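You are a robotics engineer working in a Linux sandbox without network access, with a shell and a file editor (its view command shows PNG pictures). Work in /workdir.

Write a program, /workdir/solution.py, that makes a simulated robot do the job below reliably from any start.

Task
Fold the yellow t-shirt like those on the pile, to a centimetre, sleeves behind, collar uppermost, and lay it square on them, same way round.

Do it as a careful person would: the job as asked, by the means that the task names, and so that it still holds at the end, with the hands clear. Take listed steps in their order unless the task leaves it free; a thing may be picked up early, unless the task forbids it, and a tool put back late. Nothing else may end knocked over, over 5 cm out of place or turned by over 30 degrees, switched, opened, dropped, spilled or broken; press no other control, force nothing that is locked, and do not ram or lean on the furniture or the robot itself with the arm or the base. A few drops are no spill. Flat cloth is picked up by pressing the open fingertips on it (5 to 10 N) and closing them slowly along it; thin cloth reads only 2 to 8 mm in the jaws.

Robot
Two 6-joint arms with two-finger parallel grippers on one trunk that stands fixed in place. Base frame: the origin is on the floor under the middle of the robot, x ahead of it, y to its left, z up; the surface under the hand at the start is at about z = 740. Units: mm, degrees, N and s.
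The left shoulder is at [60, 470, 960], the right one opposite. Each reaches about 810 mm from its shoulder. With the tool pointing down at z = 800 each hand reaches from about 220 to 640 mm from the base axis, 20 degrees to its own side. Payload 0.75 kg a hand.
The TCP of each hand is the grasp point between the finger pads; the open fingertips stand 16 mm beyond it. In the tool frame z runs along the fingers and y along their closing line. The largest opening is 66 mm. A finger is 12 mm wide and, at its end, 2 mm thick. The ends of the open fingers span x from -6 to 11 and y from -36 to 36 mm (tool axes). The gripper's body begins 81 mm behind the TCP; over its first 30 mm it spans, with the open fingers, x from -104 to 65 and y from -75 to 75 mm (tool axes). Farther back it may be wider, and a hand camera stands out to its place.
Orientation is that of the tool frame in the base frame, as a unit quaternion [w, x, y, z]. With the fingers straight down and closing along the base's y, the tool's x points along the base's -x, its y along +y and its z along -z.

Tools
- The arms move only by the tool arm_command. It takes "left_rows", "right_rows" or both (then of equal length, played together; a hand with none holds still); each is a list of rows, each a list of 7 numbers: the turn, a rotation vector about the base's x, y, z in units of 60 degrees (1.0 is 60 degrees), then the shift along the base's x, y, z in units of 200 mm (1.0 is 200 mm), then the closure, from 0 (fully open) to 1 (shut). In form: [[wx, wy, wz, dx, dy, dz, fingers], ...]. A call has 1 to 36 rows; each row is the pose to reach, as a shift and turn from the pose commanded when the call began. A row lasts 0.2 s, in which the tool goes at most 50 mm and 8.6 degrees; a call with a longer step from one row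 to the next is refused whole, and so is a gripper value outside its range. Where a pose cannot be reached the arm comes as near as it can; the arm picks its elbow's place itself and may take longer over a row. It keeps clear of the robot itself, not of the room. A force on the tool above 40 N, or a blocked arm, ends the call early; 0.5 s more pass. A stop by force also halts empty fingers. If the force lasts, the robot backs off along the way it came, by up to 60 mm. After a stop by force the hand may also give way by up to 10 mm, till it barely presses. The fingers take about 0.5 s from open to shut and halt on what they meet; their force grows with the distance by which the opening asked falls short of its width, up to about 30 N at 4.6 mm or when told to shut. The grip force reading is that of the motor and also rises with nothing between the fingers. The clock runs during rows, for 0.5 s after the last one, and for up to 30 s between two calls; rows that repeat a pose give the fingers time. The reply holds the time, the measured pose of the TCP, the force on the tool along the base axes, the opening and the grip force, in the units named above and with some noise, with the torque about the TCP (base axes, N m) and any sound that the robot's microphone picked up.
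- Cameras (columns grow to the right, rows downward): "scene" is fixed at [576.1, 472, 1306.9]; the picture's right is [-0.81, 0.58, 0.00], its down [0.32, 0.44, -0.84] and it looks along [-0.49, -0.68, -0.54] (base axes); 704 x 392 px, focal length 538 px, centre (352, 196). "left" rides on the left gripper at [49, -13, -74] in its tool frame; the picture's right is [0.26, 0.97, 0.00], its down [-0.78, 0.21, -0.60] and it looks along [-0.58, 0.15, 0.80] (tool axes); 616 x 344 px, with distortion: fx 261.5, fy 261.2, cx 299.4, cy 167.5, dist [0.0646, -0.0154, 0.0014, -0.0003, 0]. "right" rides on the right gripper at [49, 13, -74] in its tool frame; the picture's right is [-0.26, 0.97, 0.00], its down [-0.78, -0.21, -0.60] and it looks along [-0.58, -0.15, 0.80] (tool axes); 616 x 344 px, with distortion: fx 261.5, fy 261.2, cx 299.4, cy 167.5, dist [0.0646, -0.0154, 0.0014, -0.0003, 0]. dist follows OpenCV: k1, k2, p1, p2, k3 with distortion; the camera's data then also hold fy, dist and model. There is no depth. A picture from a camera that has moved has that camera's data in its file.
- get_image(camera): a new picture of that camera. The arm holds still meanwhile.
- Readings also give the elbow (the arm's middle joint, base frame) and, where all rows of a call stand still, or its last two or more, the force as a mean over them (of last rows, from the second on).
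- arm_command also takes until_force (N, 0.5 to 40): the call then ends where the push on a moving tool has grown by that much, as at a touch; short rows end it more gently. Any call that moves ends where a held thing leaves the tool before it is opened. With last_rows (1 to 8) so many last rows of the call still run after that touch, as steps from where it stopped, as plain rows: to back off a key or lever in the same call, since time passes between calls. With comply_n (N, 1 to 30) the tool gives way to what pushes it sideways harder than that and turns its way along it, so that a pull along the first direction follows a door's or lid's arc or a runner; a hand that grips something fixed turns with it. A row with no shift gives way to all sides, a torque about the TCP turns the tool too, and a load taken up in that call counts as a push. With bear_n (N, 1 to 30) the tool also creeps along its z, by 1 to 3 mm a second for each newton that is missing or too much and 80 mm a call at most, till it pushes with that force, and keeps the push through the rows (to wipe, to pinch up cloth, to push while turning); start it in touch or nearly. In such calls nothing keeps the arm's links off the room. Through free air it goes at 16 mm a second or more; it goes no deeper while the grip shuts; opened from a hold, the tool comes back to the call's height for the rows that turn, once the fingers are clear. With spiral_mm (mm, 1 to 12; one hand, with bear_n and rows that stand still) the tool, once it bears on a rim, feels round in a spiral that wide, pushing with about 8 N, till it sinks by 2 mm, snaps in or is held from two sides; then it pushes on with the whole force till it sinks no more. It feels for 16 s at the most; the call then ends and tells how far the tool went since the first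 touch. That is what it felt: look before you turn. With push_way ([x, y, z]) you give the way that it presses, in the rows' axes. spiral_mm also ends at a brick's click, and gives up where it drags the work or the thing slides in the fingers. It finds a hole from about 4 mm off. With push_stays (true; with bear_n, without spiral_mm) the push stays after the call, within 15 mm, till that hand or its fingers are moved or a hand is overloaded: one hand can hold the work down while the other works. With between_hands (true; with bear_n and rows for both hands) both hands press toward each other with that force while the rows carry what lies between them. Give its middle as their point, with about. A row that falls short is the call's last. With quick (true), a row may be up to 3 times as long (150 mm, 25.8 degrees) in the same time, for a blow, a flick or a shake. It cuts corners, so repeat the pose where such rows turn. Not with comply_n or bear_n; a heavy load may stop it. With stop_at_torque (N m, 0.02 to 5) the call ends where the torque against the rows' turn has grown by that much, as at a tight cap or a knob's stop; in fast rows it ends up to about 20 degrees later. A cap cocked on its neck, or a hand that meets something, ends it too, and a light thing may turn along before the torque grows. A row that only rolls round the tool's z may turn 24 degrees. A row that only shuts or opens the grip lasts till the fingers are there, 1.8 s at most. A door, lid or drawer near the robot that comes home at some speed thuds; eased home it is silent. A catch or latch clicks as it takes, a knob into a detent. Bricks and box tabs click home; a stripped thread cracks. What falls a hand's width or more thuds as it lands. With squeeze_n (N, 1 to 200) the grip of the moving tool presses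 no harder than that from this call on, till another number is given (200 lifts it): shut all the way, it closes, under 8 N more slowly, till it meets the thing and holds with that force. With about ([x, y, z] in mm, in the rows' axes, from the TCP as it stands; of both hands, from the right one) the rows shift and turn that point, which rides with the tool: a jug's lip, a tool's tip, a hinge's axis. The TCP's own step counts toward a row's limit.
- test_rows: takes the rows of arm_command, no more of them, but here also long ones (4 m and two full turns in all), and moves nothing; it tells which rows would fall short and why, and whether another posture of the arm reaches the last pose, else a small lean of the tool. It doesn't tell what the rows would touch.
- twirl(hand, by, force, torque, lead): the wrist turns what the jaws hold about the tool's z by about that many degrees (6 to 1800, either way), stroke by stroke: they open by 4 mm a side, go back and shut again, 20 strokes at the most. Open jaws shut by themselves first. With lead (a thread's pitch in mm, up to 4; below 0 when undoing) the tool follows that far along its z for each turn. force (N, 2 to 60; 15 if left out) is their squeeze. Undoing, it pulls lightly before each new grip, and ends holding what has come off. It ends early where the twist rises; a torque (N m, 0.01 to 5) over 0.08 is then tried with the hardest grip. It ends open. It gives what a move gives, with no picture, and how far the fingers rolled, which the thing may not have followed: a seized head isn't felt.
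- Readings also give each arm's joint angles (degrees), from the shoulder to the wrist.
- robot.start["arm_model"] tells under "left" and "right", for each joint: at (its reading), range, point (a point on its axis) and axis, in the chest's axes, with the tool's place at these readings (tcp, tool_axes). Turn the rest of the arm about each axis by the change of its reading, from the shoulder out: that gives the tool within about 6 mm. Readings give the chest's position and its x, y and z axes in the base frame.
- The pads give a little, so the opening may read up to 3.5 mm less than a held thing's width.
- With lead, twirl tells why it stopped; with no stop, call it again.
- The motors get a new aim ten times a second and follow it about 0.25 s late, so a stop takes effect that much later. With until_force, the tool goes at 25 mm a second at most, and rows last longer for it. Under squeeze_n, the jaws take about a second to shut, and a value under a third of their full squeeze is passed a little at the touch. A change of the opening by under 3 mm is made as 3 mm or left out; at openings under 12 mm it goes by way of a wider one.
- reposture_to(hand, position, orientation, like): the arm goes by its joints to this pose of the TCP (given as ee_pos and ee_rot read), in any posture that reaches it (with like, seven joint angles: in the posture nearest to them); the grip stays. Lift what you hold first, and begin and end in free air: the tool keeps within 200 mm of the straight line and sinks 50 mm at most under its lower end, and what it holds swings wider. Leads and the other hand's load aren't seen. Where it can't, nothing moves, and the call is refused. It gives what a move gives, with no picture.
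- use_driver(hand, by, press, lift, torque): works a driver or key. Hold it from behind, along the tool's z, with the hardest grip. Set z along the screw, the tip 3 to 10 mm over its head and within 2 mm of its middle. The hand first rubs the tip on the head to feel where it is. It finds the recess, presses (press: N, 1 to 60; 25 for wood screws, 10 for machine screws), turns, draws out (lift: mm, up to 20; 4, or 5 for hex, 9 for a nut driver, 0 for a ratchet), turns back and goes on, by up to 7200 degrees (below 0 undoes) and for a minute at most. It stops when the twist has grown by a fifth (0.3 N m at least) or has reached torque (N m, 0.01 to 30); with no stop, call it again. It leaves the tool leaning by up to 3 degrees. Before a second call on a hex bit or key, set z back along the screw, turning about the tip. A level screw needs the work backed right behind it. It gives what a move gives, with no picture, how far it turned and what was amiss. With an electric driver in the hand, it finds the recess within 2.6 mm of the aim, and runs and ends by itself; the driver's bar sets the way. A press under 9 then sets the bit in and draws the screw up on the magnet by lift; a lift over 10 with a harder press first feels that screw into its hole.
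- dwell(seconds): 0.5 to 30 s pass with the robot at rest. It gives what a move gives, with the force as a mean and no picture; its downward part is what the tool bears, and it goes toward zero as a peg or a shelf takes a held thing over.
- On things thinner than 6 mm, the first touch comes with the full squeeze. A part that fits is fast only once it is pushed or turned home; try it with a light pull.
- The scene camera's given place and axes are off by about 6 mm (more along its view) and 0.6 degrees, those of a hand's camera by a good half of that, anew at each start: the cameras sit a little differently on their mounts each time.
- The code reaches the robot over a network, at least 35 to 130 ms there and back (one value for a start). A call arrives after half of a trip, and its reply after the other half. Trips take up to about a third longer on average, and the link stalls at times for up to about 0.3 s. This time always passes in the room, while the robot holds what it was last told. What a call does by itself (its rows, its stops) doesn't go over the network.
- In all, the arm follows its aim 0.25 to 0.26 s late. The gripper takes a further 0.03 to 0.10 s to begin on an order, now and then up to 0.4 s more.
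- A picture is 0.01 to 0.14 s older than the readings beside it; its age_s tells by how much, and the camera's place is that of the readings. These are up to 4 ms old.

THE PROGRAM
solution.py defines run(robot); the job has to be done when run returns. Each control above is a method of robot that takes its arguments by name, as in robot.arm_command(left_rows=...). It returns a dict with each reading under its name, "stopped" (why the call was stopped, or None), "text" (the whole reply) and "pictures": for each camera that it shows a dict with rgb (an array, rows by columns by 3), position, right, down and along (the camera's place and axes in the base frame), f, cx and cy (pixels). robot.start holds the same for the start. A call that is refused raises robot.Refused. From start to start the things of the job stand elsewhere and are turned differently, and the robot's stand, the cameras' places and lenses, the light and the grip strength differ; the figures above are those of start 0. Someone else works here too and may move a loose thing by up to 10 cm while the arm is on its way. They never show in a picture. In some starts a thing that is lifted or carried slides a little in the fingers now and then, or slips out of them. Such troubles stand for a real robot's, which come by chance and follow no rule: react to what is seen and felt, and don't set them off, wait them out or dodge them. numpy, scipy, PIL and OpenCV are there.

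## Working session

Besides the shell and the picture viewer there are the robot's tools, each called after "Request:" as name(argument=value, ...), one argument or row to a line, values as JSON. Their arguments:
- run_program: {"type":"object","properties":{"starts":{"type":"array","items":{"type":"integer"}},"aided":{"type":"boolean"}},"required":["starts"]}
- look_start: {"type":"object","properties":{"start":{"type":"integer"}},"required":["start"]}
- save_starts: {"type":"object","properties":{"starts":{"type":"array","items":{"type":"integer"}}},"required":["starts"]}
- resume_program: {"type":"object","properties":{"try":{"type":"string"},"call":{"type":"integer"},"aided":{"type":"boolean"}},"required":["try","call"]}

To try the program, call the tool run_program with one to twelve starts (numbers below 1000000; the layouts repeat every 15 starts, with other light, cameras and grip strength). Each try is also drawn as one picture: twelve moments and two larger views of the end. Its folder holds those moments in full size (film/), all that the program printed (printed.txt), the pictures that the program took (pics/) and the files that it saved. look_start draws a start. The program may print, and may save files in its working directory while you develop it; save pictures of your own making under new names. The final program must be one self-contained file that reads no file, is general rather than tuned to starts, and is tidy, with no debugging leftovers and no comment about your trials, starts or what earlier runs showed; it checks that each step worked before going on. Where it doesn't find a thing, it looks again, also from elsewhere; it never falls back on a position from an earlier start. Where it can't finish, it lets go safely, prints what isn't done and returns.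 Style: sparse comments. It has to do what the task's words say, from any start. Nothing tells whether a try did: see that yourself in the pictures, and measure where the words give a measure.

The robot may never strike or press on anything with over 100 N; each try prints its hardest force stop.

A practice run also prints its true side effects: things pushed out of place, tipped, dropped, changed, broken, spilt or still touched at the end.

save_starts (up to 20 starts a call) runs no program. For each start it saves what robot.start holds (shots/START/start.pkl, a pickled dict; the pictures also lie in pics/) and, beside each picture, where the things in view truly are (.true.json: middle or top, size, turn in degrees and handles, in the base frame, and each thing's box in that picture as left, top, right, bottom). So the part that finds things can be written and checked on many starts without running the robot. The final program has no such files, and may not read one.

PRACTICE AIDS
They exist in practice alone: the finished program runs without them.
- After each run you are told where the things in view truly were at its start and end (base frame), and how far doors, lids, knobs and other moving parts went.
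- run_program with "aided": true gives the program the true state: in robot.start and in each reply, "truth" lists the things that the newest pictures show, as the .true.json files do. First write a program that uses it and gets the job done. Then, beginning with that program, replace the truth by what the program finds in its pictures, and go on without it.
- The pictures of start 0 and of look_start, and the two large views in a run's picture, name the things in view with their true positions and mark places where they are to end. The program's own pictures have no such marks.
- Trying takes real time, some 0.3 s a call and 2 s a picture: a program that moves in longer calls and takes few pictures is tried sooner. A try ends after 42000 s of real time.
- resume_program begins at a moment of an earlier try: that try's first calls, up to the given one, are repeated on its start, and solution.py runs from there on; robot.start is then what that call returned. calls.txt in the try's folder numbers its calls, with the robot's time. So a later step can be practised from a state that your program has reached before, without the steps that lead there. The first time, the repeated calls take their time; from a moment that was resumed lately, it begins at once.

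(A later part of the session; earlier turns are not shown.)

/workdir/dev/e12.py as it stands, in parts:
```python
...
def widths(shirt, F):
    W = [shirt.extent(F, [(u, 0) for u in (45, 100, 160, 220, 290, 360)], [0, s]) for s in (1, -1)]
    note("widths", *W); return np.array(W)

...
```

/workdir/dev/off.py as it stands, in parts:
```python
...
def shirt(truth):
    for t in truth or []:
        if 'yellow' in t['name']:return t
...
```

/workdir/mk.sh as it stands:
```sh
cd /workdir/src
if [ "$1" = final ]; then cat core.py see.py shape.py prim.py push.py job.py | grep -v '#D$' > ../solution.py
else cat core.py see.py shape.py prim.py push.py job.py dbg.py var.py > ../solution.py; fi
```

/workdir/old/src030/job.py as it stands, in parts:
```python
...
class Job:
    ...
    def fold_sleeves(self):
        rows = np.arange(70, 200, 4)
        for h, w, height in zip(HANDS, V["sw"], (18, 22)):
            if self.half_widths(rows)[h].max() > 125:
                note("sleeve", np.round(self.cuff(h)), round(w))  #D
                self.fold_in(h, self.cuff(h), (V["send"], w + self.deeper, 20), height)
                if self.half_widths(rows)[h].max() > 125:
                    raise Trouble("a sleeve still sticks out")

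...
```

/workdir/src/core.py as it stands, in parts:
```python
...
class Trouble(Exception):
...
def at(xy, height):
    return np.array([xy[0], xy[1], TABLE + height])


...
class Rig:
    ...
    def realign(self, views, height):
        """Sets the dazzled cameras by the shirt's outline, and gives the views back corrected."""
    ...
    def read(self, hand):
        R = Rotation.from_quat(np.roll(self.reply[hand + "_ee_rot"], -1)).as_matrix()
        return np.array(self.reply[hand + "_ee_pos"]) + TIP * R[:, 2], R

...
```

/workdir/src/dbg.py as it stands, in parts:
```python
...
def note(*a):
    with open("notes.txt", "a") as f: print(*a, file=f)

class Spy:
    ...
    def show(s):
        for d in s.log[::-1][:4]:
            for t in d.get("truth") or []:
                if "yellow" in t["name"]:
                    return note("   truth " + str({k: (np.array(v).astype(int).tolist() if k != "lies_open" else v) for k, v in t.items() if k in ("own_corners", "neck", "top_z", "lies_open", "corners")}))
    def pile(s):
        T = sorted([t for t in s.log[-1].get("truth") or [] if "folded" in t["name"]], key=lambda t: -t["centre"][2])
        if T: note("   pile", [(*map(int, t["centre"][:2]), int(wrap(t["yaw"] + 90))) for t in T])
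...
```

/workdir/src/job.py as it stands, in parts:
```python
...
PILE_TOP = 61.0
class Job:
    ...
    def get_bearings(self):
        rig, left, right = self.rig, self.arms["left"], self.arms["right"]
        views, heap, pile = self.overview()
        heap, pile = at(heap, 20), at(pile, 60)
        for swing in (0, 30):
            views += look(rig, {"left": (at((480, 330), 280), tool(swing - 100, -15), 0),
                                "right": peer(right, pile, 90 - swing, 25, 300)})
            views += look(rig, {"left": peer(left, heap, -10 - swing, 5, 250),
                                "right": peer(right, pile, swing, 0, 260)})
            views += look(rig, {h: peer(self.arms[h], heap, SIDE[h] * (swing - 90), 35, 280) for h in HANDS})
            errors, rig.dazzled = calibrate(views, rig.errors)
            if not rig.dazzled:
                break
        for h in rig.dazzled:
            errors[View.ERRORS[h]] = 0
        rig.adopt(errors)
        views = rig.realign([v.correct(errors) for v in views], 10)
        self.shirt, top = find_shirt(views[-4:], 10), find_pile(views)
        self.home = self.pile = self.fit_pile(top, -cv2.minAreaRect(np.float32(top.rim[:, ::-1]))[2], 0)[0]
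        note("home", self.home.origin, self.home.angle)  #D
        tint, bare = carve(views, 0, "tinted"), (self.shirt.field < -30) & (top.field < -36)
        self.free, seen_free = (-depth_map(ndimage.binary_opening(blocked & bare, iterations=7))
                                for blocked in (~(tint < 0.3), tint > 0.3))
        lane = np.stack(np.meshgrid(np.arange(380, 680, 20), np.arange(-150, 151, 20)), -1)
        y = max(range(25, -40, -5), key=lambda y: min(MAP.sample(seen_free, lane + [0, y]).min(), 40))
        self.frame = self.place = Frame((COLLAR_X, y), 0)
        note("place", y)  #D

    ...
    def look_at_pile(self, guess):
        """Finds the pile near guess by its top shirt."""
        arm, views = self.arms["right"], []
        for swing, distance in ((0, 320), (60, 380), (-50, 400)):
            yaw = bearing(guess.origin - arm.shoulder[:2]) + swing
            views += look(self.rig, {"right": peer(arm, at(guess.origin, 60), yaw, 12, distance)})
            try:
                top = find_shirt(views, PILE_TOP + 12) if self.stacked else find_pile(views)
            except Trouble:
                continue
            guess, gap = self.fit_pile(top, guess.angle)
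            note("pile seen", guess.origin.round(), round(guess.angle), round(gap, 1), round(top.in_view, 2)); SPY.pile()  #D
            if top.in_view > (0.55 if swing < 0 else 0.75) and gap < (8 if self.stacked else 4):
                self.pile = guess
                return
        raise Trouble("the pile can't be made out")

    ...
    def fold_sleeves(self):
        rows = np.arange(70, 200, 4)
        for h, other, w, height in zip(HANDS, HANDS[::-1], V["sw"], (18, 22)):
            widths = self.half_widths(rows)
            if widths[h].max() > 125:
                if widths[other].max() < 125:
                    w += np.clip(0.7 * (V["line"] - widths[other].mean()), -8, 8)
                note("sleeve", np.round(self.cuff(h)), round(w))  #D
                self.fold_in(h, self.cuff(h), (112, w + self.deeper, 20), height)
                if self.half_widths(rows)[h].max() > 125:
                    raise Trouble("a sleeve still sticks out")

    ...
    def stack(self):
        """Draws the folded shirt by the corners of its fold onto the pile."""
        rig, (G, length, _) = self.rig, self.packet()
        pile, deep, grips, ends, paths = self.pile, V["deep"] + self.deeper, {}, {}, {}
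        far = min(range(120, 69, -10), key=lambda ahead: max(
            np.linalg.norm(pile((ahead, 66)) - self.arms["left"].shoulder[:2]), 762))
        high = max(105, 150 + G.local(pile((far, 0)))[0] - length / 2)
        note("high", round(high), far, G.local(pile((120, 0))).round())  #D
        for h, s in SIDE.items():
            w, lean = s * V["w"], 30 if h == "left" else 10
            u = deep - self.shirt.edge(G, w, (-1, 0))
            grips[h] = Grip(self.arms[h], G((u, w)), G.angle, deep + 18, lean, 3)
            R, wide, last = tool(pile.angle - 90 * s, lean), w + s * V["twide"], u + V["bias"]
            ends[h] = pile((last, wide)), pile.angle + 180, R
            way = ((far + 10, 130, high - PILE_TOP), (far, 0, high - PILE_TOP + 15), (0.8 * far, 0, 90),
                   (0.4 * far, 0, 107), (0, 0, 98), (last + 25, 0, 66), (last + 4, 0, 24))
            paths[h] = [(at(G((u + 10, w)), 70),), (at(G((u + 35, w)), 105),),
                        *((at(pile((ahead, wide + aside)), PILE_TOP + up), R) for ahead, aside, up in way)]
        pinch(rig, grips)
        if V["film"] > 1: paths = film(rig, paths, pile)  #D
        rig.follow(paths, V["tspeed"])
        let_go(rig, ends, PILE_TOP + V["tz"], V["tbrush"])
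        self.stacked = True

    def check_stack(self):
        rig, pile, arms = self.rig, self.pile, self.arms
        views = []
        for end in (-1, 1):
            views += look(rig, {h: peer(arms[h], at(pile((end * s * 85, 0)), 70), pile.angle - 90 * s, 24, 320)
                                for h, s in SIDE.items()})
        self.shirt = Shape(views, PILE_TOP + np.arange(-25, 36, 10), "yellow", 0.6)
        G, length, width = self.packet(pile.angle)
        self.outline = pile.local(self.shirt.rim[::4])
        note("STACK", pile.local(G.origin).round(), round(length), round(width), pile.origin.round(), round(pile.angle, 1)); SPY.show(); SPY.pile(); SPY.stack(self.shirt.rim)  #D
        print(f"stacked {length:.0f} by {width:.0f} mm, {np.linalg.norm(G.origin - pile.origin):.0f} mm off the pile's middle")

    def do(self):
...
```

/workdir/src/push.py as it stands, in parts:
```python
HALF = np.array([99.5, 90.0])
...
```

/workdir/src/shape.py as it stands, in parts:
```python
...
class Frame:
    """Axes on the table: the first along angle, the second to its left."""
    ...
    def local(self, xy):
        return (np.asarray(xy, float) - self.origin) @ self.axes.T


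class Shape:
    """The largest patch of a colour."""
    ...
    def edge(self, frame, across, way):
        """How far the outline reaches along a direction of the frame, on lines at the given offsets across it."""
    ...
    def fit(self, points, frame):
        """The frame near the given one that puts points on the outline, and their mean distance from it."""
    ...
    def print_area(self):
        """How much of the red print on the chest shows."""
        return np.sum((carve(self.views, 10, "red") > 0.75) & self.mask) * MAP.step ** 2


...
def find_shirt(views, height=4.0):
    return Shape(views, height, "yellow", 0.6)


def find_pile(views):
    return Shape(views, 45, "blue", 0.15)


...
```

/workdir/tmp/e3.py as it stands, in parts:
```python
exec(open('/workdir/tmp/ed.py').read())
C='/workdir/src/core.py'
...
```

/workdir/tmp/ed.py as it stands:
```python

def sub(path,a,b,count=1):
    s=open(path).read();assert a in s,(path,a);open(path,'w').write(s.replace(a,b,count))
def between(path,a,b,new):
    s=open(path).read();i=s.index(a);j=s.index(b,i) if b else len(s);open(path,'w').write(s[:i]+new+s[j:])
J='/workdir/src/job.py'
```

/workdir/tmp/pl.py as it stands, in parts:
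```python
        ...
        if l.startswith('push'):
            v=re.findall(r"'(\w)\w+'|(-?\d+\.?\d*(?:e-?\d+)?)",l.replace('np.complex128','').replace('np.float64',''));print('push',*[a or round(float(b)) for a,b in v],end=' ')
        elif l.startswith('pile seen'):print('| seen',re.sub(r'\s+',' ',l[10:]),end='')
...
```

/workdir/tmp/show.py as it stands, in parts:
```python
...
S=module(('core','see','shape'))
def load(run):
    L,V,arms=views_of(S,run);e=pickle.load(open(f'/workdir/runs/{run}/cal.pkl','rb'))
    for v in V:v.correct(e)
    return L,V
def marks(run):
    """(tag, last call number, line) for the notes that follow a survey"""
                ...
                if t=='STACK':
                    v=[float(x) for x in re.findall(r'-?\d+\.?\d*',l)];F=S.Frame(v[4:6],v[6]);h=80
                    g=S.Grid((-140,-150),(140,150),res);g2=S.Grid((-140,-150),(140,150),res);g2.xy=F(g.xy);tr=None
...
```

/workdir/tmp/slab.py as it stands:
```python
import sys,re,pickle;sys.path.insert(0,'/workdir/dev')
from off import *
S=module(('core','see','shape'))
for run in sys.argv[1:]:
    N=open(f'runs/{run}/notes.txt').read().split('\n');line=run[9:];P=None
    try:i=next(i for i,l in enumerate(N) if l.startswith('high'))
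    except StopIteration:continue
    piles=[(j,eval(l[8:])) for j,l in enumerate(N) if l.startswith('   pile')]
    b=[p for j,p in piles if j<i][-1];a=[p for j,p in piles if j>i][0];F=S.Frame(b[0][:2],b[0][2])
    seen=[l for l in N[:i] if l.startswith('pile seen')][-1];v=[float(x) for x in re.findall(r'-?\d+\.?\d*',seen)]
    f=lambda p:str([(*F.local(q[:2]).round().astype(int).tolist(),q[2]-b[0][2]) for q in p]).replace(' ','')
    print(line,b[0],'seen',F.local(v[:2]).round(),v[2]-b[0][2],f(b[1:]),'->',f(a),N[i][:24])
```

```bash
cd /workdir; grep -E '^(FILM|   pile|TRUE)' runs/032_start145/notes.txt | sed 's/np.float64//g; s/\.0//g' | cut -c1-170; ls runs/032_start145/pics | grep scene.png; python - <<'E'
import glob,cv2,numpy as np
fs=sorted(glob.glob('/workdir/runs/032_start145/pics/*scene.png'))[-9:]
ims=[cv2.resize(cv2.imread(f)[60:260,130:430],None,fx=1.5,fy=1.5) for f in fs]
while len(ims)<10: ims.append(ims[0]*0)
cv2.imwrite('/workdir/tmp/a.png',np.vstack([np.hstack(ims[:5]),np.hstack(ims[5:10])]))
E
```

```text
   pile [(426, -224, 32), (423, -224, 33), (422, -229, 30)]
FILM [((190), (258), 17), ((137), (140), 12)] [[309, 185], [269, 150], [250, 185], [236, 135]] [321. 136.] 2
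   pile [(426, -224, 32), (423, -224, 33), (422, -229, 30)]
FILM [((194), (260), 52), ((139), (138), 50)] [[306, 186], [266, 152], [245, 188], [233, 137]] [318. 137.] 2
   pile [(426, -224, 32), (423, -224, 33), (422, -229, 30)]
FILM [((217), (250), 85), ((163), (128), 84)] [[306, 186], [266, 152], [246, 188], [236, 137]] [321. 135.] 2
   pile [(426, -224, 32), (423, -224, 33), (422, -229, 30)]
FILM [((126), (204), 98), ((121), (69), 91)] [[226, 181], [201, 135], [169, 161], [179, 109]] [262. 138.] 2
   pile [(426, -224, 32), (423, -224, 33), (422, -229, 30)]
FILM [((119), (72), 112), ((108), (-60), 107)] [[186, 64], [168, 14], [135, 36], [154, -16]] [232.  25.] 2
   pile [(426, -224, 32), (423, -224, 33), (422, -229, 30)]
FILM [((94), (73), 118), ((88), (-58), 139)] [[166, 29], [137, -15], [114, 15], [127, -37]] [198. -16.] 2
   pile [(426, -224, 32), (423, -224, 33), (422, -229, 30)]
FILM [((44), (72), 137), ((41), (-59), 161)] [[128, 28], [114, -19], [100, 13], [108, -38]] [137. -13.] 3
   pile [(426, -224, 32), (423, -224, 33), (422, -229, 30)]
FILM [((-2), (71), 145), ((-7), (-62), 154)] [[119, 41], [94, -11], [65, 18], [79, -32]] [121.   2.] 35
   pile [(426, -224, 32), (423, -224, 33), (422, -229, 30)]
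FILM [((-57), (73), 118), ((-66), (-62), 127)] [[80, 40], [50, -11], [20, 18], [31, -32]] [97.  1.] 61
   pile [(426, -224, 32), (423, -224, 33), (422, -229, 30)]
   pile [(426, -224, 32), (423, -224, 33), (422, -229, 30)]
TRUE slab z 791 corners [[84, -92], [83, 87], [-92, 77], [-95, -74]] own [[77, 37], [50, -15], [20, 15], [29, -35]] neck [92, -1] top 834
172_scene.png
174_scene.png
176_scene.png
178_scene.png
180_scene.png
182_scene.png
184_scene.png
186_scene.png
188_scene.png
```

View /workdir/tmp/a.png

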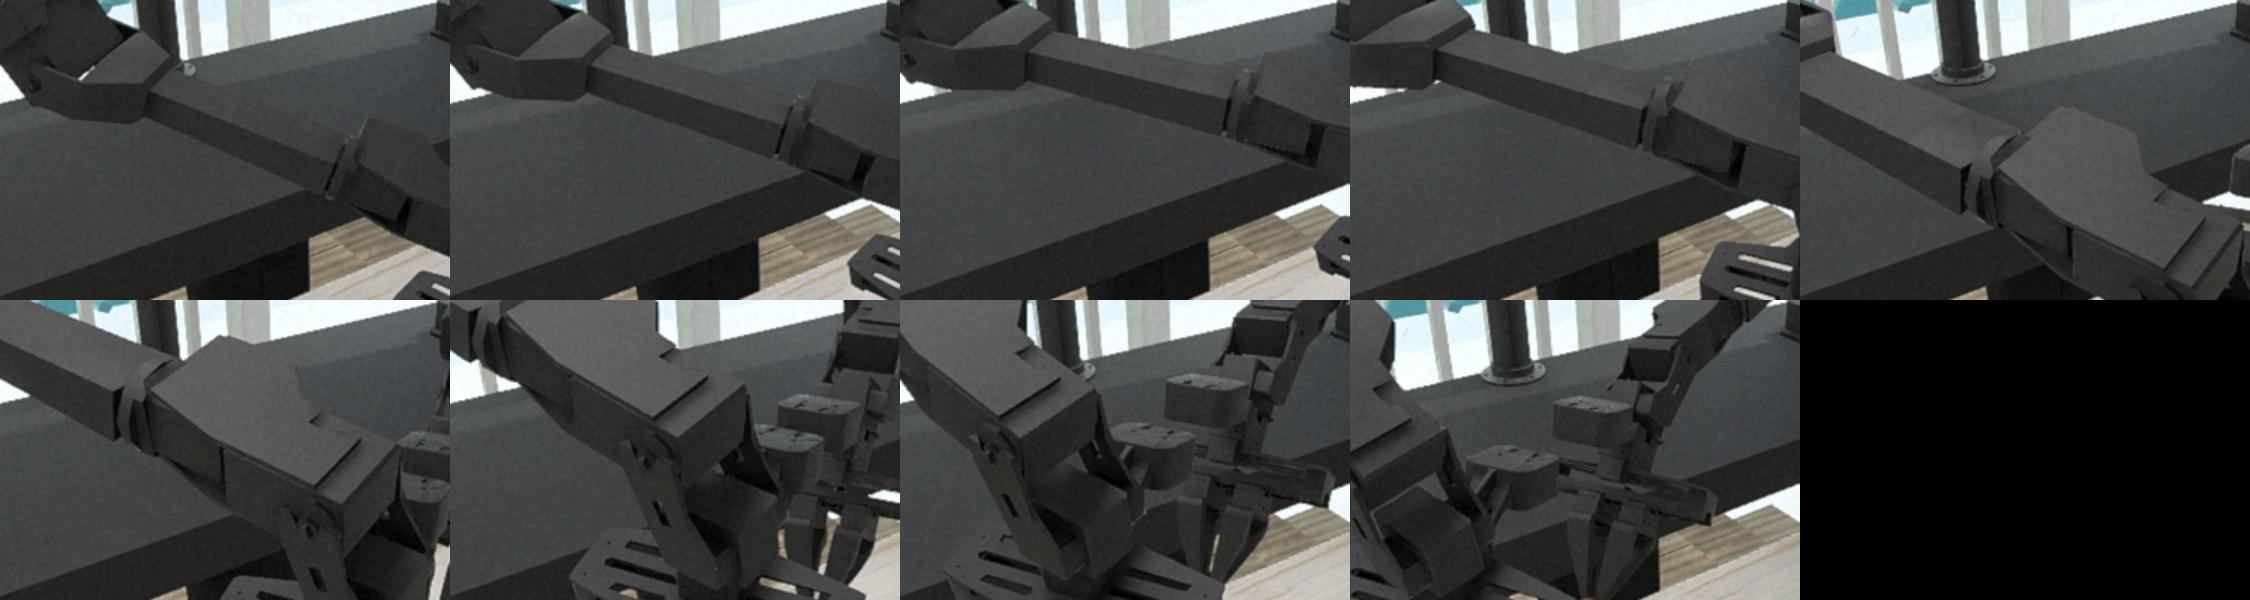

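```bash
cd /workdir; cat > tmp/ov.py <<'E'
import sys,re,pickle;sys.path.insert(0,'/workdir/tmp');sys.path.insert(0,'/workdir/dev')
from show import *
for run in sys.argv[1:]:
    N=open(f'runs/{run}/notes.txt').read().split('\n');L,V=load(run)
    i=next(i for i,l in enumerate(N) if l.startswith('pile seen'));n=[int(re.match(r'\[(\d+)',l).group(1)) for l in N[:i] if re.match(r'\[\d+\] t',l)][-1]
    v=[x for x in V if x.n==n+1][0];rgb=v.rgb.copy();t=eval(N[i+1][8:])[0];line=run[9:]+' %d'%np.median(rgb[rgb.mean(-1)>110])
    for k in (1,1.2,1.4,1.6,1.8,2.1):
        v.rgb=np.uint8(np.clip(rgb*k*200/np.median(rgb[rgb.mean(-1)>110]),0,255));v.__dict__.pop('colours',None)
        try:top=S.find_pile([v]);f,g=top.fit(S.FOLDED,S.Frame(top.middle,t[2]));line+=' | %+d,%+d g%.1f v%.1f'%(*(f.origin-t[:2]),g,top.in_view)
        except S.Trouble:line+=' | none'
    print(line)
E
python tmp/ov.py 031_start130 031_start137 031_start140 031_start142 031_start147
```

```text
130 180 | none | +0,-4 g1.5 v0.8 | +0,-3 g0.7 v0.8 | +0,-3 g0.7 v0.8 | +0,-3 g0.8 v1.0 | +0,-4 g1.6 v1.0
137 202 | none | +1,+4 g1.0 v1.0 | +0,+4 g0.9 v1.0 | +1,+4 g0.9 v1.0 | +0,+4 g1.0 v1.0 | +0,+3 g1.1 v1.0
140 165 | none | -2,-2 g1.0 v1.0 | -3,-2 g0.8 v1.0 | -3,-3 g0.7 v1.0 | -1,-2 g4.9 v1.0 | +21,+3 g15.4 v1.0
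142 220 | none | +5,-7 g0.8 v1.0 | +5,-7 g1.0 v1.0 | +5,-7 g1.0 v1.0 | +5,-7 g0.9 v1.0 | +7,-3 g13.1 v1.0
147 206 | none | -2,+0 g1.0 v0.9 | -2,+0 g0.8 v0.9 | -2,+0 g0.8 v0.9 | -2,+0 g0.9 v0.9 | -2,+0 g1.1 v0.9
```

```bash
cd /workdir; cat > tmp/cs.py <<'E'
import sys,re,pickle;sys.path.insert(0,'/workdir/tmp');sys.path.insert(0,'/workdir/dev')
from show import *
def packet(shirt,angle):
    G = shirt.fit(S.FOLDED, S.Frame(shirt.middle, angle))[0]
    left, right = (shirt.edge(G, [-55, -30, 0, 30, 55], (0, s)).mean() for s in (1, -1))
    near, far = (shirt.edge(G, [-48, -24, 0, 24, 48], (s, 0)) for s in (-1, 1))
    near, far = (np.mean([edge[:2].max(), edge[3:].max()]) for edge in (near, far))
    return S.Frame(G(((far - near) / 2, (left - right) / 2)), G.angle), near + far, left + right
for run in sys.argv[1:]:
    L,V=load(run);M=marks(run);t,n,l=[m for m in M if m[0]=='STACK'][-1];v=[float(x) for x in re.findall(r'-?\d+\.?\d*',l)];F=S.Frame(v[4:6],v[6])
    W=[v for v in V if n-3<=v.n<=n+2 and v.camera!='scene'];line=run[9:]+' '+re.search(r'L \d+ W \d+',[m for m in M if m[0]=='packet'][0][2]).group(0)
    for views,h in ((W,66),(W,73),(W,82),([v for v in W if v.camera=='right'],73)):
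        G,a,b=packet(S.find_shirt(views,h),F.angle);line+=' | %d %d %+d,%+d %+d'%(a,b,*F.local(G.origin),G.angle-F.angle)
    print(line)
E
python tmp/cs.py $(cd runs; ls -d 031_* | grep -v 130)
```

```text
136 L 187 W 172 | 195 178 -3,-3 +0 | 188 181 -7,-3 +1 | 184 170 -8,-2 -2 | 191 183 -6,-2 +0
137 L 198 W 168 | 198 180 +1,+0 +1 | 195 182 +0,+0 +1 | 189 167 -1,+2 -1 | 201 185 +1,+0 +1
138 L 190 W 168 | 187 166 -2,+0 +0 | 181 169 -5,+0 +0 | 171 164 -9,-2 +0 | 189 171 -5,+0 +0
139 L 187 W 162 | 192 171 -5,+0 +4 | 183 173 -8,+0 +1 | 178 161 -11,+0 +0 | 189 175 -5,+0 +1
140 L 186 W 175 | 198 175 +2,-2 +1 | 193 181 +0,-1 +1 | 188 176 -2,+0 +1 | 193 186 +0,+0 +1
141 L 194 W 171 | 199 169 +0,-6 +0 | 194 176 -1,-4 +0 | 191 174 -2,-1 +3 | 198 187 +0,+0 -1
142 L 195 W 170 | 193 177 -4,-5 -1 | 189 182 -6,-3 +0 | 183 171 -8,+0 +1 | 194 186 -4,-1 -2
143 L 193 W 174 | 201 177 +0,+1 +0 | 196 179 -2,+0 +0 | 191 168 -4,+0 +0 | 202 182 -1,+2 +0
145 L 189 W 166 | 192 165 -4,-1 +0 | 187 170 -6,+0 -1 | 181 168 -8,+0 +0 | 190 173 -4,+4 -1
147 L 185 W 150 | 188 159 +1,-7 +0 | 184 164 +0,-7 +0 | 177 154 -4,-6 -3 | 190 165 +0,-7 +0
150 L 192 W 172 | 196 182 -2,-1 +0 | 192 178 -4,+0 +0 | 185 161 -7,+1 +0 | 198 182 -3,-2 -1
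```

```bash
cd /workdir; cat > tmp/e1.py <<'E'
exec(open('/workdir/tmp/ed.py').read())
sub(J,"top = find_shirt(views[-4:], 10), find_pile(views)","top = find_shirt(views[-4:], 10), find_pile([v for v in views if v.camera not in rig.dazzled])")
sub(J,"find_shirt(views, PILE_TOP + 12)","find_shirt(views, PILE_TOP + 5)")
sub(J,"(112, w + self.deeper, 20)",'(V["send"], w + self.deeper, 20)')
sub(J,"np.clip(0.7 * (V[\"line\"] - widths[other].mean()), -8, 8)","np.clip(V[\"line\"] - widths[other].mean(), -8, 10)")
between(J,"            way = ((far + 10, 130,","            paths[h] = [(at(G((u + 10",'''            more = V["more"] + 16 * (h == "left")
            way = ((far + 10, 130, high - PILE_TOP), (far, 0, high - PILE_TOP + 15), (0.8 * far, 0, 90 + more),
                   (0.4 * far, 0, 107 + more), (0, 0, 98 + 0.6 * more), (last + 25, 0, 66), (last + 4, 0, 24))
''')
between(J,"        self.shirt = Shape(views, PILE_TOP + np.arange","    def do(",'''        self.shirt = find_shirt(rig.realign(views, PILE_TOP + 5), PILE_TOP + 5)
        G, length, width = self.packet(pile.angle)
        self.outline, off = pile.local(self.shirt.rim[::4]), np.linalg.norm(G.origin - pile.origin)
        note("STACK", pile.local(G.origin).round(), round(length), round(width), pile.origin.round(), round(pile.angle, 1), self.shirt.print_area()); SPY.show(); SPY.pile(); SPY.stack(self.shirt.rim)  #D
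        print(f"The shirt on the pile measures {length:.0f} by {width:.0f} mm; it is {off:.0f} mm off the pile's "
              f"middle and turned by {abs(G.angle - pile.angle):.0f} degrees.")
        if np.abs([length, width] - 2 * HALF).max() > 10.5:
            raise Trouble("it isn't within a centimetre of the others' size")
        if off > 15 or abs(G.angle - pile.angle) > 6:
            raise Trouble("it doesn't lie square on the pile")

''')
sub(J,"find_shirt(rig.realign(views, PILE_TOP + 5), PILE_TOP + 5)","find_shirt(views, PILE_TOP + 5)")
E
python tmp/e1.py; cat > src/var.py <<'E'

V = dict(resume=None, film=0, dwide=4, pull=10, pz=12, brush=0.6, sw=(-18, -22), line=80, salong=40, sdeep=20, send=112,
         cz=5, flare=97, hemw=88, roll=38,
         T=444, xend=610, hwide=0, hrise=100, hz=22, hbrush=0.7, hspeed=35,
         deep=24, w=64, bias=-12, twide=3, more=0, tz=16, tbrush=0.3, tspeed=30)
VARIANTS = {}
for i, n in enumerate([130, *range(151, 162)]):
    VARIANTS[n] = dict(send=(112, 123)[i % 2], brush=(0.6, 0.2)[i // 2 % 2], more=(0, 14)[i // 6])
E
sh mk.sh; python tmp/dry.py 1;  mkdir -p old/src033; cp src/* old/src033
```

```text
== 1 (544, -160, 12)
 clear:r(559,-228,9) clear:r(566,-325,2) fetch:r(554,-284,29) fetch:r(499,-194,22) fetch:r(504,-205,26) fetch:r(498,-193,27)The shirt on the pile measures 186 by 167 mm; it is 1 mm off the pile's middle and turned by 0 degrees.
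Not done: it isn't within a centimetre of the others' size
 retur:r(551,-171,13) t=290
```

Request:
run_program(
  starts=[130,151,152,153,154,155,156,157,158,159,160,161],
  aided=true,
)

```text
start 130: the program ran to its end; ended at 336 s after 168 calls; force stops 0; side effects: tee pile was pushed out of place; picture: runs/033_start130/film.png
truly, at the start (base frame, mm): small yellow t-shirt middle [425.0, -96.0, 763.0], its own corners (two of the hem, then the upper outer ends) [[334.0, -102.0, 742.0], [394.0, -171.0, 755.0], [466.0, -192.0, 751.0], [406.0, 9.0, 741.0]], the middle of its top edge [525.0, -146.0, 754.0], 24% lying open; folded small t-shirt middle [504.0, -377.0, 791.0], turned -88.0 degrees; folded small t-shirt middle [505.0, -371.0, 770.0], turned -87.0 degrees; folded small t-shirt middle [500.0, -378.0, 750.0], turned -90.0 degrees
truly, at the end (base frame, mm): small yellow t-shirt middle [421.0, -228.0, 814.0], its own corners (two of the hem, then the upper outer ends) [[474.0, -188.0, 811.0], [516.0, -253.0, 807.0], [402.0, -224.0, 805.0], [475.0, -254.0, 820.0]], the middle of its top edge [515.0, -200.0, 804.0], 28% lying open; folded small t-shirt middle [434.0, -216.0, 791.0], turned -69.0 degrees; folded small t-shirt middle [433.0, -210.0, 770.0], turned -68.0 degrees; folded small t-shirt middle [431.0, -216.0, 750.0], turned -71.0 degrees
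The shirt on the pile measures 100 by 66 mm; it is 36 mm off the pile's middle and turned by 9 degrees.
Not done: it isn't within a centimetre of the others' size
Not done: the pile can't be made out

start 151: the program ran to its end; ended at 397 s after 204 calls; force stops 0; side effects: none; picture: runs/033_start151/film.png
truly, at the start (base frame, mm): small yellow t-shirt middle [391.0, 152.0, 763.0], its own corners (two of the hem, then the upper outer ends) [[305.0, 124.0, 742.0], [381.0, 72.0, 755.0], [456.0, 70.0, 751.0], [347.0, 249.0, 741.0]], the middle of its top edge [501.0, 129.0, 754.0], 24% lying open; folded small t-shirt middle [544.0, -160.0, 791.0], turned -78.0 degrees; folded small t-shirt middle [544.0, -152.0, 770.0], turned -77.0 degrees; folded small t-shirt middle [540.0, -159.0, 750.0], turned -80.0 degrees
truly, at the end (base frame, mm): small yellow t-shirt middle [533.0, -184.0, 813.0], its own corners (two of the hem, then the upper outer ends) [[609.0, -117.0, 809.0], [593.0, -213.0, 809.0], [524.0, -213.0, 806.0], [577.0, -199.0, 817.0]], the middle of its top edge [643.0, -177.0, 803.0], 31% lying open; folded small t-shirt middle [547.0, -179.0, 791.0], turned -83.0 degrees; folded small t-shirt middle [548.0, -176.0, 770.0], turned -81.0 degrees; folded small t-shirt middle [544.0, -179.0, 750.0], turned -84.0 degrees
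The shirt on the pile measures 202 by 184 mm; it is 5 mm off the pile's middle and turned by 1 degrees.

start 152: the program ran to its end; ended at 381 s after 203 calls; force stops 0; side effects: none; picture: runs/033_start152/film.png
truly, at the start (base frame, mm): small yellow t-shirt middle [317.0, 79.0, 763.0], its own corners (two of the hem, then the upper outer ends) [[234.0, 42.0, 742.0], [315.0, -1.0, 755.0], [390.0, 5.0, 751.0], [262.0, 172.0, 741.0]], the middle of its top edge [429.0, 68.0, 754.0], 24% lying open; folded small t-shirt middle [425.0, -164.0, 791.0], turned -88.0 degrees; folded small t-shirt middle [426.0, -157.0, 770.0], turned -87.0 degrees; folded small t-shirt middle [421.0, -165.0, 750.0], turned -90.0 degrees; shallow washing basket middle [670.0, 545.0, 767.0], turned -84.0 degrees
truly, at the end (base frame, mm): small yellow t-shirt middle [414.0, -155.0, 811.0], its own corners (two of the hem, then the upper outer ends) [[457.0, -122.0, 808.0], [455.0, -247.0, 810.0], [492.0, -188.0, 802.0], [449.0, -151.0, 806.0]], the middle of its top edge [527.0, -122.0, 798.0], 35% lying open; folded small t-shirt middle [427.0, -160.0, 791.0], turned -82.0 degrees; folded small t-shirt middle [424.0, -161.0, 770.0], turned -82.0 degrees; folded small t-shirt middle [420.0, -164.0, 750.0], turned -84.0 degrees
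draw: the right hand caught no cloth
The shirt on the pile measures 211 by 192 mm; it is 11 mm off the pile's middle and turned by 3 degrees.
Not done: it isn't within a centimetre of the others' size

start 153: the program ran to its end; ended at 367 s after 198 calls; force stops 0; side effects: none; picture: runs/033_start153/film.png
truly, at the start (base frame, mm): small yellow t-shirt middle [419.0, 7.0, 763.0], its own corners (two of the hem, then the upper outer ends) [[330.0, 26.0, 742.0], [369.0, -57.0, 755.0], [433.0, -96.0, 751.0], [430.0, 114.0, 741.0]], the middle of its top edge [503.0, -68.0, 754.0], 24% lying open; folded small t-shirt middle [420.0, -316.0, 791.0], turned -106.0 degrees; folded small t-shirt middle [419.0, -312.0, 770.0], turned -105.0 degrees; folded small t-shirt middle [412.0, -317.0, 750.0], turned -107.0 degrees
truly, at the end (base frame, mm): small yellow t-shirt middle [404.0, -315.0, 814.0], its own corners (two of the hem, then the upper outer ends) [[493.0, -279.0, 811.0], [454.0, -368.0, 806.0], [399.0, -339.0, 806.0], [444.0, -341.0, 823.0]], the middle of its top edge [510.0, -320.0, 802.0], 30% lying open; folded small t-shirt middle [414.0, -315.0, 791.0], turned -95.0 degrees; folded small t-shirt middle [417.0, -314.0, 770.0], turned -95.0 degrees; folded small t-shirt middle [411.0, -313.0, 750.0], turned -97.0 degrees
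The shirt on the pile measures 193 by 172 mm; it is 2 mm off the pile's middle and turned by 0 degrees.

start 154: the program ran to its end; ended at 346 s after 171 calls; force stops 0; side effects: none; picture: runs/033_start154/film.png
truly, at the start (base frame, mm): small yellow t-shirt middle [433.0, -40.0, 763.0], its own corners (two of the hem, then the upper outer ends) [[350.0, -76.0, 742.0], [430.0, -120.0, 755.0], [505.0, -115.0, 751.0], [379.0, 53.0, 741.0]], the middle of its top edge [545.0, -51.0, 754.0], 24% lying open; folded small t-shirt middle [380.0, -417.0, 791.0], turned -84.0 degrees; folded small t-shirt middle [381.0, -408.0, 770.0], turned -83.0 degrees; folded small t-shirt middle [376.0, -415.0, 750.0], turned -86.0 degrees
truly, at the end (base frame, mm): small yellow t-shirt middle [374.0, -417.0, 813.0], its own corners (two of the hem, then the upper outer ends) [[442.0, -367.0, 807.0], [436.0, -480.0, 807.0], [368.0, -467.0, 814.0], [424.0, -437.0, 814.0]], the middle of its top edge [480.0, -407.0, 801.0], 31% lying open; folded small t-shirt middle [379.0, -418.0, 791.0], turned -89.0 degrees; folded small t-shirt middle [380.0, -411.0, 770.0], turned -87.0 degrees; folded small t-shirt middle [377.0, -412.0, 750.0], turned -89.0 degrees
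The shirt on the pile measures 199 by 188 mm; it is 5 mm off the pile's middle and turned by 2 degrees.

start 155: the program ran to its end; ended at 421 s after 232 calls; force stops 0; side effects: none; picture: runs/033_start155/film.png
truly, at the start (base frame, mm): small yellow t-shirt middle [381.0, -5.0, 763.0], its own corners (two of the hem, then the upper outer ends) [[290.0, -11.0, 742.0], [351.0, -79.0, 755.0], [423.0, -100.0, 751.0], [361.0, 101.0, 741.0]], the middle of its top edge [482.0, -53.0, 754.0], 24% lying open; folded small t-shirt middle [326.0, -330.0, 791.0], turned -77.0 degrees; folded small t-shirt middle [325.0, -321.0, 770.0], turned -76.0 degrees; folded small t-shirt middle [321.0, -329.0, 750.0], turned -79.0 degrees
truly, at the end (base frame, mm): small yellow t-shirt middle [334.0, -337.0, 813.0], its own corners (two of the hem, then the upper outer ends) [[428.0, -308.0, 812.0], [403.0, -381.0, 806.0], [354.0, -277.0, 815.0], [356.0, -380.0, 823.0]], the middle of its top edge [433.0, -342.0, 807.0], 28% lying open; folded small t-shirt middle [341.0, -331.0, 791.0], turned -89.0 degrees; folded small t-shirt middle [342.0, -326.0, 770.0], turned -88.0 degrees; folded small t-shirt middle [342.0, -326.0, 750.0], turned -88.0 degrees
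smooth_shoulders: the shirt's body doesn't lie open and face down
smooth_shoulders: the shirt's body doesn't lie open and face down
lay_flat: smooth_shoulders failed
The shirt on the pile measures 185 by 165 mm; it is 9 mm off the pile's middle and turned by 4 degrees.
Not done: it isn't within a centimetre of the others' size

start 156: the program ran to its end; ended at 366 s after 196 calls; force stops 0; side effects: none; picture: runs/033_start156/film.png
truly, at the start (base frame, mm): small yellow t-shirt middle [433.0, 173.0, 763.0], its own corners (two of the hem, then the upper outer ends) [[346.0, 148.0, 742.0], [419.0, 94.0, 755.0], [494.0, 89.0, 751.0], [392.0, 272.0, 741.0]], the middle of its top edge [542.0, 146.0, 754.0], 24% lying open; folded small t-shirt middle [506.0, -248.0, 791.0], turned -62.0 degrees; folded small t-shirt middle [503.0, -244.0, 770.0], turned -61.0 degrees; folded small t-shirt middle [501.0, -251.0, 750.0], turned -64.0 degrees
truly, at the end (base frame, mm): small yellow t-shirt middle [504.0, 15.0, 746.0], its own corners (two of the hem, then the upper outer ends) [[328.0, 201.0, 748.0], [577.0, 98.0, 742.0], [475.0, -193.0, 754.0], [623.0, 172.0, 744.0]], the middle of its top edge [632.0, -67.0, 743.0], 61% lying open; folded small t-shirt middle [517.0, -294.0, 791.0], turned -77.0 degrees; folded small t-shirt middle [517.0, -292.0, 770.0], turned -78.0 degrees; folded small t-shirt middle [516.0, -291.0, 750.0], turned -81.0 degrees
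spread: the shirt's body doesn't lie open and face down
spread: the shirt's body doesn't lie open and face down
spread: the shirt's body doesn't lie open and face down
lay_flat: spread failed
spread: the shirt's body doesn't lie open and face down
spread: the shirt's body doesn't lie open and face down
draw_out: the shirt's body doesn't lie open and face down
draw_out: the shirt's body doesn't lie open and face down
draw_out: the shirt's body doesn't lie open and face down
lay_flat: draw_out failed
Not done: lay_flat failed
Not done: the pile isn't back in its place

start 157: the program ran to its end; ended at 315 s after 163 calls; force stops 0; side effects: none; picture: runs/033_start157/film.png
truly, at the start (base frame, mm): small yellow t-shirt middle [352.0, -69.0, 763.0], its own corners (two of the hem, then the upper outer ends) [[262.0, -82.0, 742.0], [328.0, -146.0, 755.0], [401.0, -161.0, 751.0], [324.0, 35.0, 741.0]], the middle of its top edge [457.0, -110.0, 754.0], 24% lying open; folded small t-shirt middle [444.0, -279.0, 791.0], turned -63.0 degrees; folded small t-shirt middle [441.0, -275.0, 770.0], turned -62.0 degrees; folded small t-shirt middle [439.0, -281.0, 750.0], turned -64.0 degrees
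truly, at the end (base frame, mm): small yellow t-shirt middle [448.0, -288.0, 814.0], its own corners (two of the hem, then the upper outer ends) [[492.0, -197.0, 813.0], [523.0, -282.0, 810.0], [443.0, -312.0, 807.0], [496.0, -306.0, 824.0]], the middle of its top edge [536.0, -232.0, 803.0], 30% lying open; folded small t-shirt middle [453.0, -277.0, 791.0], turned -61.0 degrees; folded small t-shirt middle [456.0, -277.0, 770.0], turned -62.0 degrees; folded small t-shirt middle [454.0, -280.0, 750.0], turned -62.0 degrees
The shirt on the pile measures 196 by 175 mm; it is 7 mm off the pile's middle and turned by 0 degrees.

start 158: the program ran to its end; ended at 341 s after 180 calls; force stops 0; side effects: none; picture: runs/033_start158/film.png
truly, at the start (base frame, mm): small yellow t-shirt middle [403.0, -7.0, 763.0], its own corners (two of the hem, then the upper outer ends) [[312.0, -12.0, 742.0], [371.0, -82.0, 755.0], [443.0, -103.0, 751.0], [384.0, 98.0, 741.0]], the middle of its top edge [503.0, -58.0, 754.0], 24% lying open; folded small t-shirt middle [436.0, -234.0, 791.0], turned -99.0 degrees; folded small t-shirt middle [437.0, -229.0, 770.0], turned -97.0 degrees; folded small t-shirt middle [430.0, -235.0, 750.0], turned -100.0 degrees
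truly, at the end (base frame, mm): small yellow t-shirt middle [431.0, -250.0, 814.0], its own corners (two of the hem, then the upper outer ends) [[509.0, -215.0, 808.0], [489.0, -270.0, 811.0], [431.0, -291.0, 810.0], [476.0, -286.0, 824.0]], the middle of its top edge [532.0, -240.0, 803.0], 29% lying open; folded small t-shirt middle [439.0, -247.0, 791.0], turned -88.0 degrees; folded small t-shirt middle [440.0, -245.0, 770.0], turned -88.0 degrees; folded small t-shirt middle [436.0, -246.0, 750.0], turned -90.0 degrees
turn_sleeves: the left hand caught no cloth
The shirt on the pile measures 198 by 160 mm; it is 2 mm off the pile's middle and turned by 1 degrees.
Not done: it isn't within a centimetre of the others' size

start 159: the program ran to its end; ended at 405 s after 209 calls; force stops 0; side effects: none; picture: runs/033_start159/film.png
truly, at the start (base frame, mm): small yellow t-shirt middle [350.0, 28.0, 763.0], its own corners (two of the hem, then the upper outer ends) [[259.0, 19.0, 742.0], [322.0, -48.0, 755.0], [395.0, -65.0, 751.0], [327.0, 133.0, 741.0]], the middle of its top edge [453.0, -17.0, 754.0], 24% lying open; folded small t-shirt middle [341.0, -170.0, 791.0], turned -106.0 degrees; folded small t-shirt middle [341.0, -166.0, 770.0], turned -105.0 degrees; folded small t-shirt middle [334.0, -170.0, 750.0], turned -107.0 degrees
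truly, at the end (base frame, mm): small yellow t-shirt middle [331.0, -168.0, 813.0], its own corners (two of the hem, then the upper outer ends) [[446.0, -131.0, 811.0], [390.0, -235.0, 808.0], [348.0, -138.0, 805.0], [364.0, -214.0, 817.0]], the middle of its top edge [426.0, -183.0, 805.0], 30% lying open; folded small t-shirt middle [334.0, -170.0, 791.0], turned -104.0 degrees; folded small t-shirt middle [334.0, -174.0, 770.0], turned -103.0 degrees; folded small t-shirt middle [336.0, -176.0, 750.0], turned -104.0 degrees
The shirt on the pile measures 188 by 189 mm; it is 4 mm off the pile's middle and turned by 0 degrees.

start 160: the program ran to its end; ended at 331 s after 178 calls; force stops 0; side effects: none; picture: runs/033_start160/film.png
truly, at the start (base frame, mm): small yellow t-shirt middle [425.0, -96.0, 763.0], its own corners (two of the hem, then the upper outer ends) [[334.0, -102.0, 742.0], [394.0, -171.0, 755.0], [466.0, -192.0, 751.0], [406.0, 9.0, 741.0]], the middle of its top edge [525.0, -146.0, 754.0], 24% lying open; folded small t-shirt middle [504.0, -377.0, 791.0], turned -88.0 degrees; folded small t-shirt middle [505.0, -371.0, 770.0], turned -87.0 degrees; folded small t-shirt middle [500.0, -379.0, 750.0], turned -90.0 degrees
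truly, at the end (base frame, mm): small yellow t-shirt middle [502.0, -389.0, 814.0], its own corners (two of the hem, then the upper outer ends) [[572.0, -331.0, 807.0], [563.0, -393.0, 812.0], [529.0, -336.0, 812.0], [548.0, -431.0, 818.0]], the middle of its top edge [604.0, -378.0, 803.0], 26% lying open; folded small t-shirt middle [511.0, -384.0, 791.0], turned -86.0 degrees; folded small t-shirt middle [512.0, -377.0, 770.0], turned -85.0 degrees; folded small t-shirt middle [507.0, -378.0, 750.0], turned -86.0 degrees
The shirt on the pile measures 194 by 158 mm; it is 6 mm off the pile's middle and turned by 2 degrees.
Not done: it isn't within a centimetre of the others' size

start 161: the program ran to its end; ended at 505 s after 265 calls; force stops 0; side effects: none; picture: runs/033_start161/film.png
truly, at the start (base frame, mm): small yellow t-shirt middle [390.0, 34.0, 763.0], its own corners (two of the hem, then the upper outer ends) [[299.0, 42.0, 742.0], [348.0, -35.0, 755.0], [416.0, -67.0, 751.0], [387.0, 141.0, 741.0]], the middle of its top edge [482.0, -31.0, 754.0], 24% lying open; folded small t-shirt middle [472.0, -287.0, 791.0], turned -59.0 degrees; folded small t-shirt middle [468.0, -286.0, 770.0], turned -58.0 degrees; folded small t-shirt middle [467.0, -292.0, 750.0], turned -61.0 degrees
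truly, at the end (base frame, mm): small yellow t-shirt middle [452.0, -298.0, 813.0], its own corners (two of the hem, then the upper outer ends) [[516.0, -219.0, 804.0], [530.0, -321.0, 810.0], [451.0, -291.0, 805.0], [487.0, -297.0, 817.0]], the middle of its top edge [543.0, -246.0, 803.0], 32% lying open; folded small t-shirt middle [463.0, -293.0, 791.0], turned -66.0 degrees; folded small t-shirt middle [464.0, -289.0, 770.0], turned -67.0 degrees; folded small t-shirt middle [462.0, -290.0, 750.0], turned -67.0 degrees
smooth_shoulders: the shirt's body doesn't lie open and face down
smooth_shoulders: the shirt's body doesn't lie open and face down
lay_flat: smooth_shoulders failed
The shirt on the pile measures 195 by 189 mm; it is 5 mm off the pile's middle and turned by 1 degrees.
```

```bash
cd /workdir; python tmp/show.py 8 1.25 packet0,STACK $(cd runs; ls -d 033_* | grep -v 156); cp tmp/a.png tmp/b.png; cat > tmp/tab.sh <<'E'
cd /workdir; for d in runs/$1_*; do echo ${d#*start} $(head -1 $d/notes.txt | tr -d "'{}:,") $(grep -E '^(short|flat|sleeve|widths|flares|packet)' $d/notes.txt | sed -E 's/\.[0-9]*//g; s/  +/ /g; s/^widths \[ ?([0-9]+ [0-9]+ [0-9]+ [0-9]+)[^]]*\] \[ ?([0-9]+ [0-9]+ [0-9]+ [0-9]+).*/(\1|\2)/; s/sleeve/s/; s/flares/f/; s/short [0-9]+ //; s/^packet .* (L [0-9]+ W [0-9]+).*/\1/; s/flat \[[^]]*\] -?[0-9]+ /g/' | tr '\n' ' '); done
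E
sh tmp/tab.sh 033; python tmp/slab.py $(cd runs; ls -d 033_* | grep -v 130) | sed 's/ seen.*->//'
```

```text
130 send 112 brush 0.6 more 0 [75 74] [9 8] g5 s [126 178 15] -18 (76 73 70 70|118 205 128 135) s [112 164 37] -14 (76 73 70 72|69 66 43 76) f 123 85 (76 75 74 72|70 72 71 75) f 66 87 L 178 W 160 L 178 W 160 L 179 W 155 L 100 W 66
151 send 123 brush 0.6 more 0 [92 78] [55 12] [4 2] g1 g1 s [126 185 20] -18 (81 87 85 89|126 221 180 138) s [120 182 20] -29 (73 79 81 87|77 74 78 80) f 88 141 (79 83 82 85|72 76 81 83) f 88 82 L 197 W 181 L 197 W 181 L 200 W 182 L 202 W 184
152 send 112 brush 0.2 more 0 [91 77] [19 9] [13 6] g3 g4 s [128 182 10] -18 (88 80 76 79|132 221 137 136) s [117 182 22] -21 (86 80 76 79|83 87 87 88) f 91 83 L 204 W 187 L 204 W 187 L 204 W 187 L 211 W 192
153 send 123 brush 0.2 more 0 [70 65] [18 6] [13 7] g3 g3 s [125 185 14] -18 (77 79 79 87|131 220 138 139) s [122 180 23] -21 (75 77 79 87|72 74 78 81) f 92 98 (68 72 75 84|81 84 80 73) f 85 73 L 190 W 170 L 190 W 170 L 190 W 171 L 193 W 172
154 send 112 brush 0.6 more 0 [68 66] [19 14] [7 2] g3 s [123 181 23] -18 (83 78 76 76|125 216 136 139) s [123 178 22] -19 (79 78 76 76|86 84 79 79) f 78 83 L 190 W 174 L 190 W 174 L 192 W 173 L 199 W 188
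155 send 123 brush 0.6 more 0 [63 54] [26 14] [ 4 -1] g1 s [119 185 26] -18 (81 82 82 87|135 217 141 140) s [113 176 29] -24 (81 82 81 86|60 65 75 80) f 88 99 (71 74 78 87|71 73 75 72) f 86 70 L 184 W 161 L 184 W 161 L 184 W 161 L 185 W 165
156 send 112 brush 0.2 more 14
157 send 123 brush 0.2 more 14 [71 66] [3 4] g2 s [125 183 16] -18 (78 80 81 86|124 214 141 140) s [121 173 23] -23 (76 80 81 86|71 72 75 75) f 89 135 (74 77 79 84|74 76 79 79) f 92 80 L 190 W 173 L 190 W 173 L 192 W 173 L 196 W 175
158 send 112 brush 0.6 more 14 [72 69] [5 4] g2 s [120 182 19] -18 (82 79 79 82|125 210 140 137) s [126 172 22] -22 (76 75 77 80|78 74 68 67) f 73 134 (78 73 74 74|78 78 75 76) f 74 76 L 186 W 157 L 186 W 157 L 185 W 157 L 198 W 160
159 send 123 brush 0.6 more 14 [73 70] [7 4] g2 s [126 180 12] -18 (73 75 78 83|126 220 138 138) s [116 177 33] -19 (71 75 78 83|70 73 78 86) f 95 100 (69 72 75 80|70 78 78 77) f 90 69 L 188 W 176 L 188 W 176 L 189 W 176 L 188 W 189
160 send 112 brush 0.2 more 14 [62 57] [13 -5] [6 6] g4 s [129 181 26] -18 (88 81 79 78|126 213 134 136) s [118 171 25] -23 (88 83 79 78|66 66 63 62) f 68 132 (77 75 70 74|76 74 71 69) f 72 68 L 186 W 154 L 186 W 154 L 186 W 154 L 194 W 158
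161 send 123 brush 0.2 more 14 [63 56] [20 15] [29 28] [15 20] [12 17] g5 s [123 185 20] -18 (81 77 84 91|107 213 133 136) s [112 171 31] -24 (81 75 84 91|64 64 71 76) f 93 98 (73 66 77 85|72 77 78 76) f 92 72 L 194 W 182 L 194 W 182 L 194 W 181 L 195 W 189
151 (479, -193, 33) [(0,0,0),(-4,-4,1),(-8,-5,-2)] high 105 120 [  19. -174
152 (381, -219, 15) [(0,0,0),(3,3,0),(-2,1,-2)] high 105 120 [ -46. -213
153 (386, -237, 20) [(0,0,0),(4,4,0),(-2,3,-3)] high 105 120 [ -91. -232
154 (350, -267, 21) [(0,0,0),(1,8,1),(-4,4,-1)] high 105 120 [ -98. -243
155 (350, -213, 13) [(0,0,0),(1,8,1),(-4,2,-1)] high 105 120 [-134. -216
157 (422, -219, 32) [(0,0,0),(0,-4,-1),(-3,-4,-1)] high 105 120 [ -36. -200
158 (408, -205, 21) [(0,-1,0),(1,4,0),(-2,2,-3)] high 105 120 [ -37. -201
159 (334, -170, -14) [(0,0,0),(1,-4,1),(3,-5,0)] high 105 120 [-119. -214
160 (432, -214, 30) [(-1,0,0),(-3,3,2),(-7,0,-1)] high 105 120 [ -28. -194
161 (432, -222, 26) [(0,0,0),(2,2,-1),(0,1,0)] high 105 120 [ -41. -203
```

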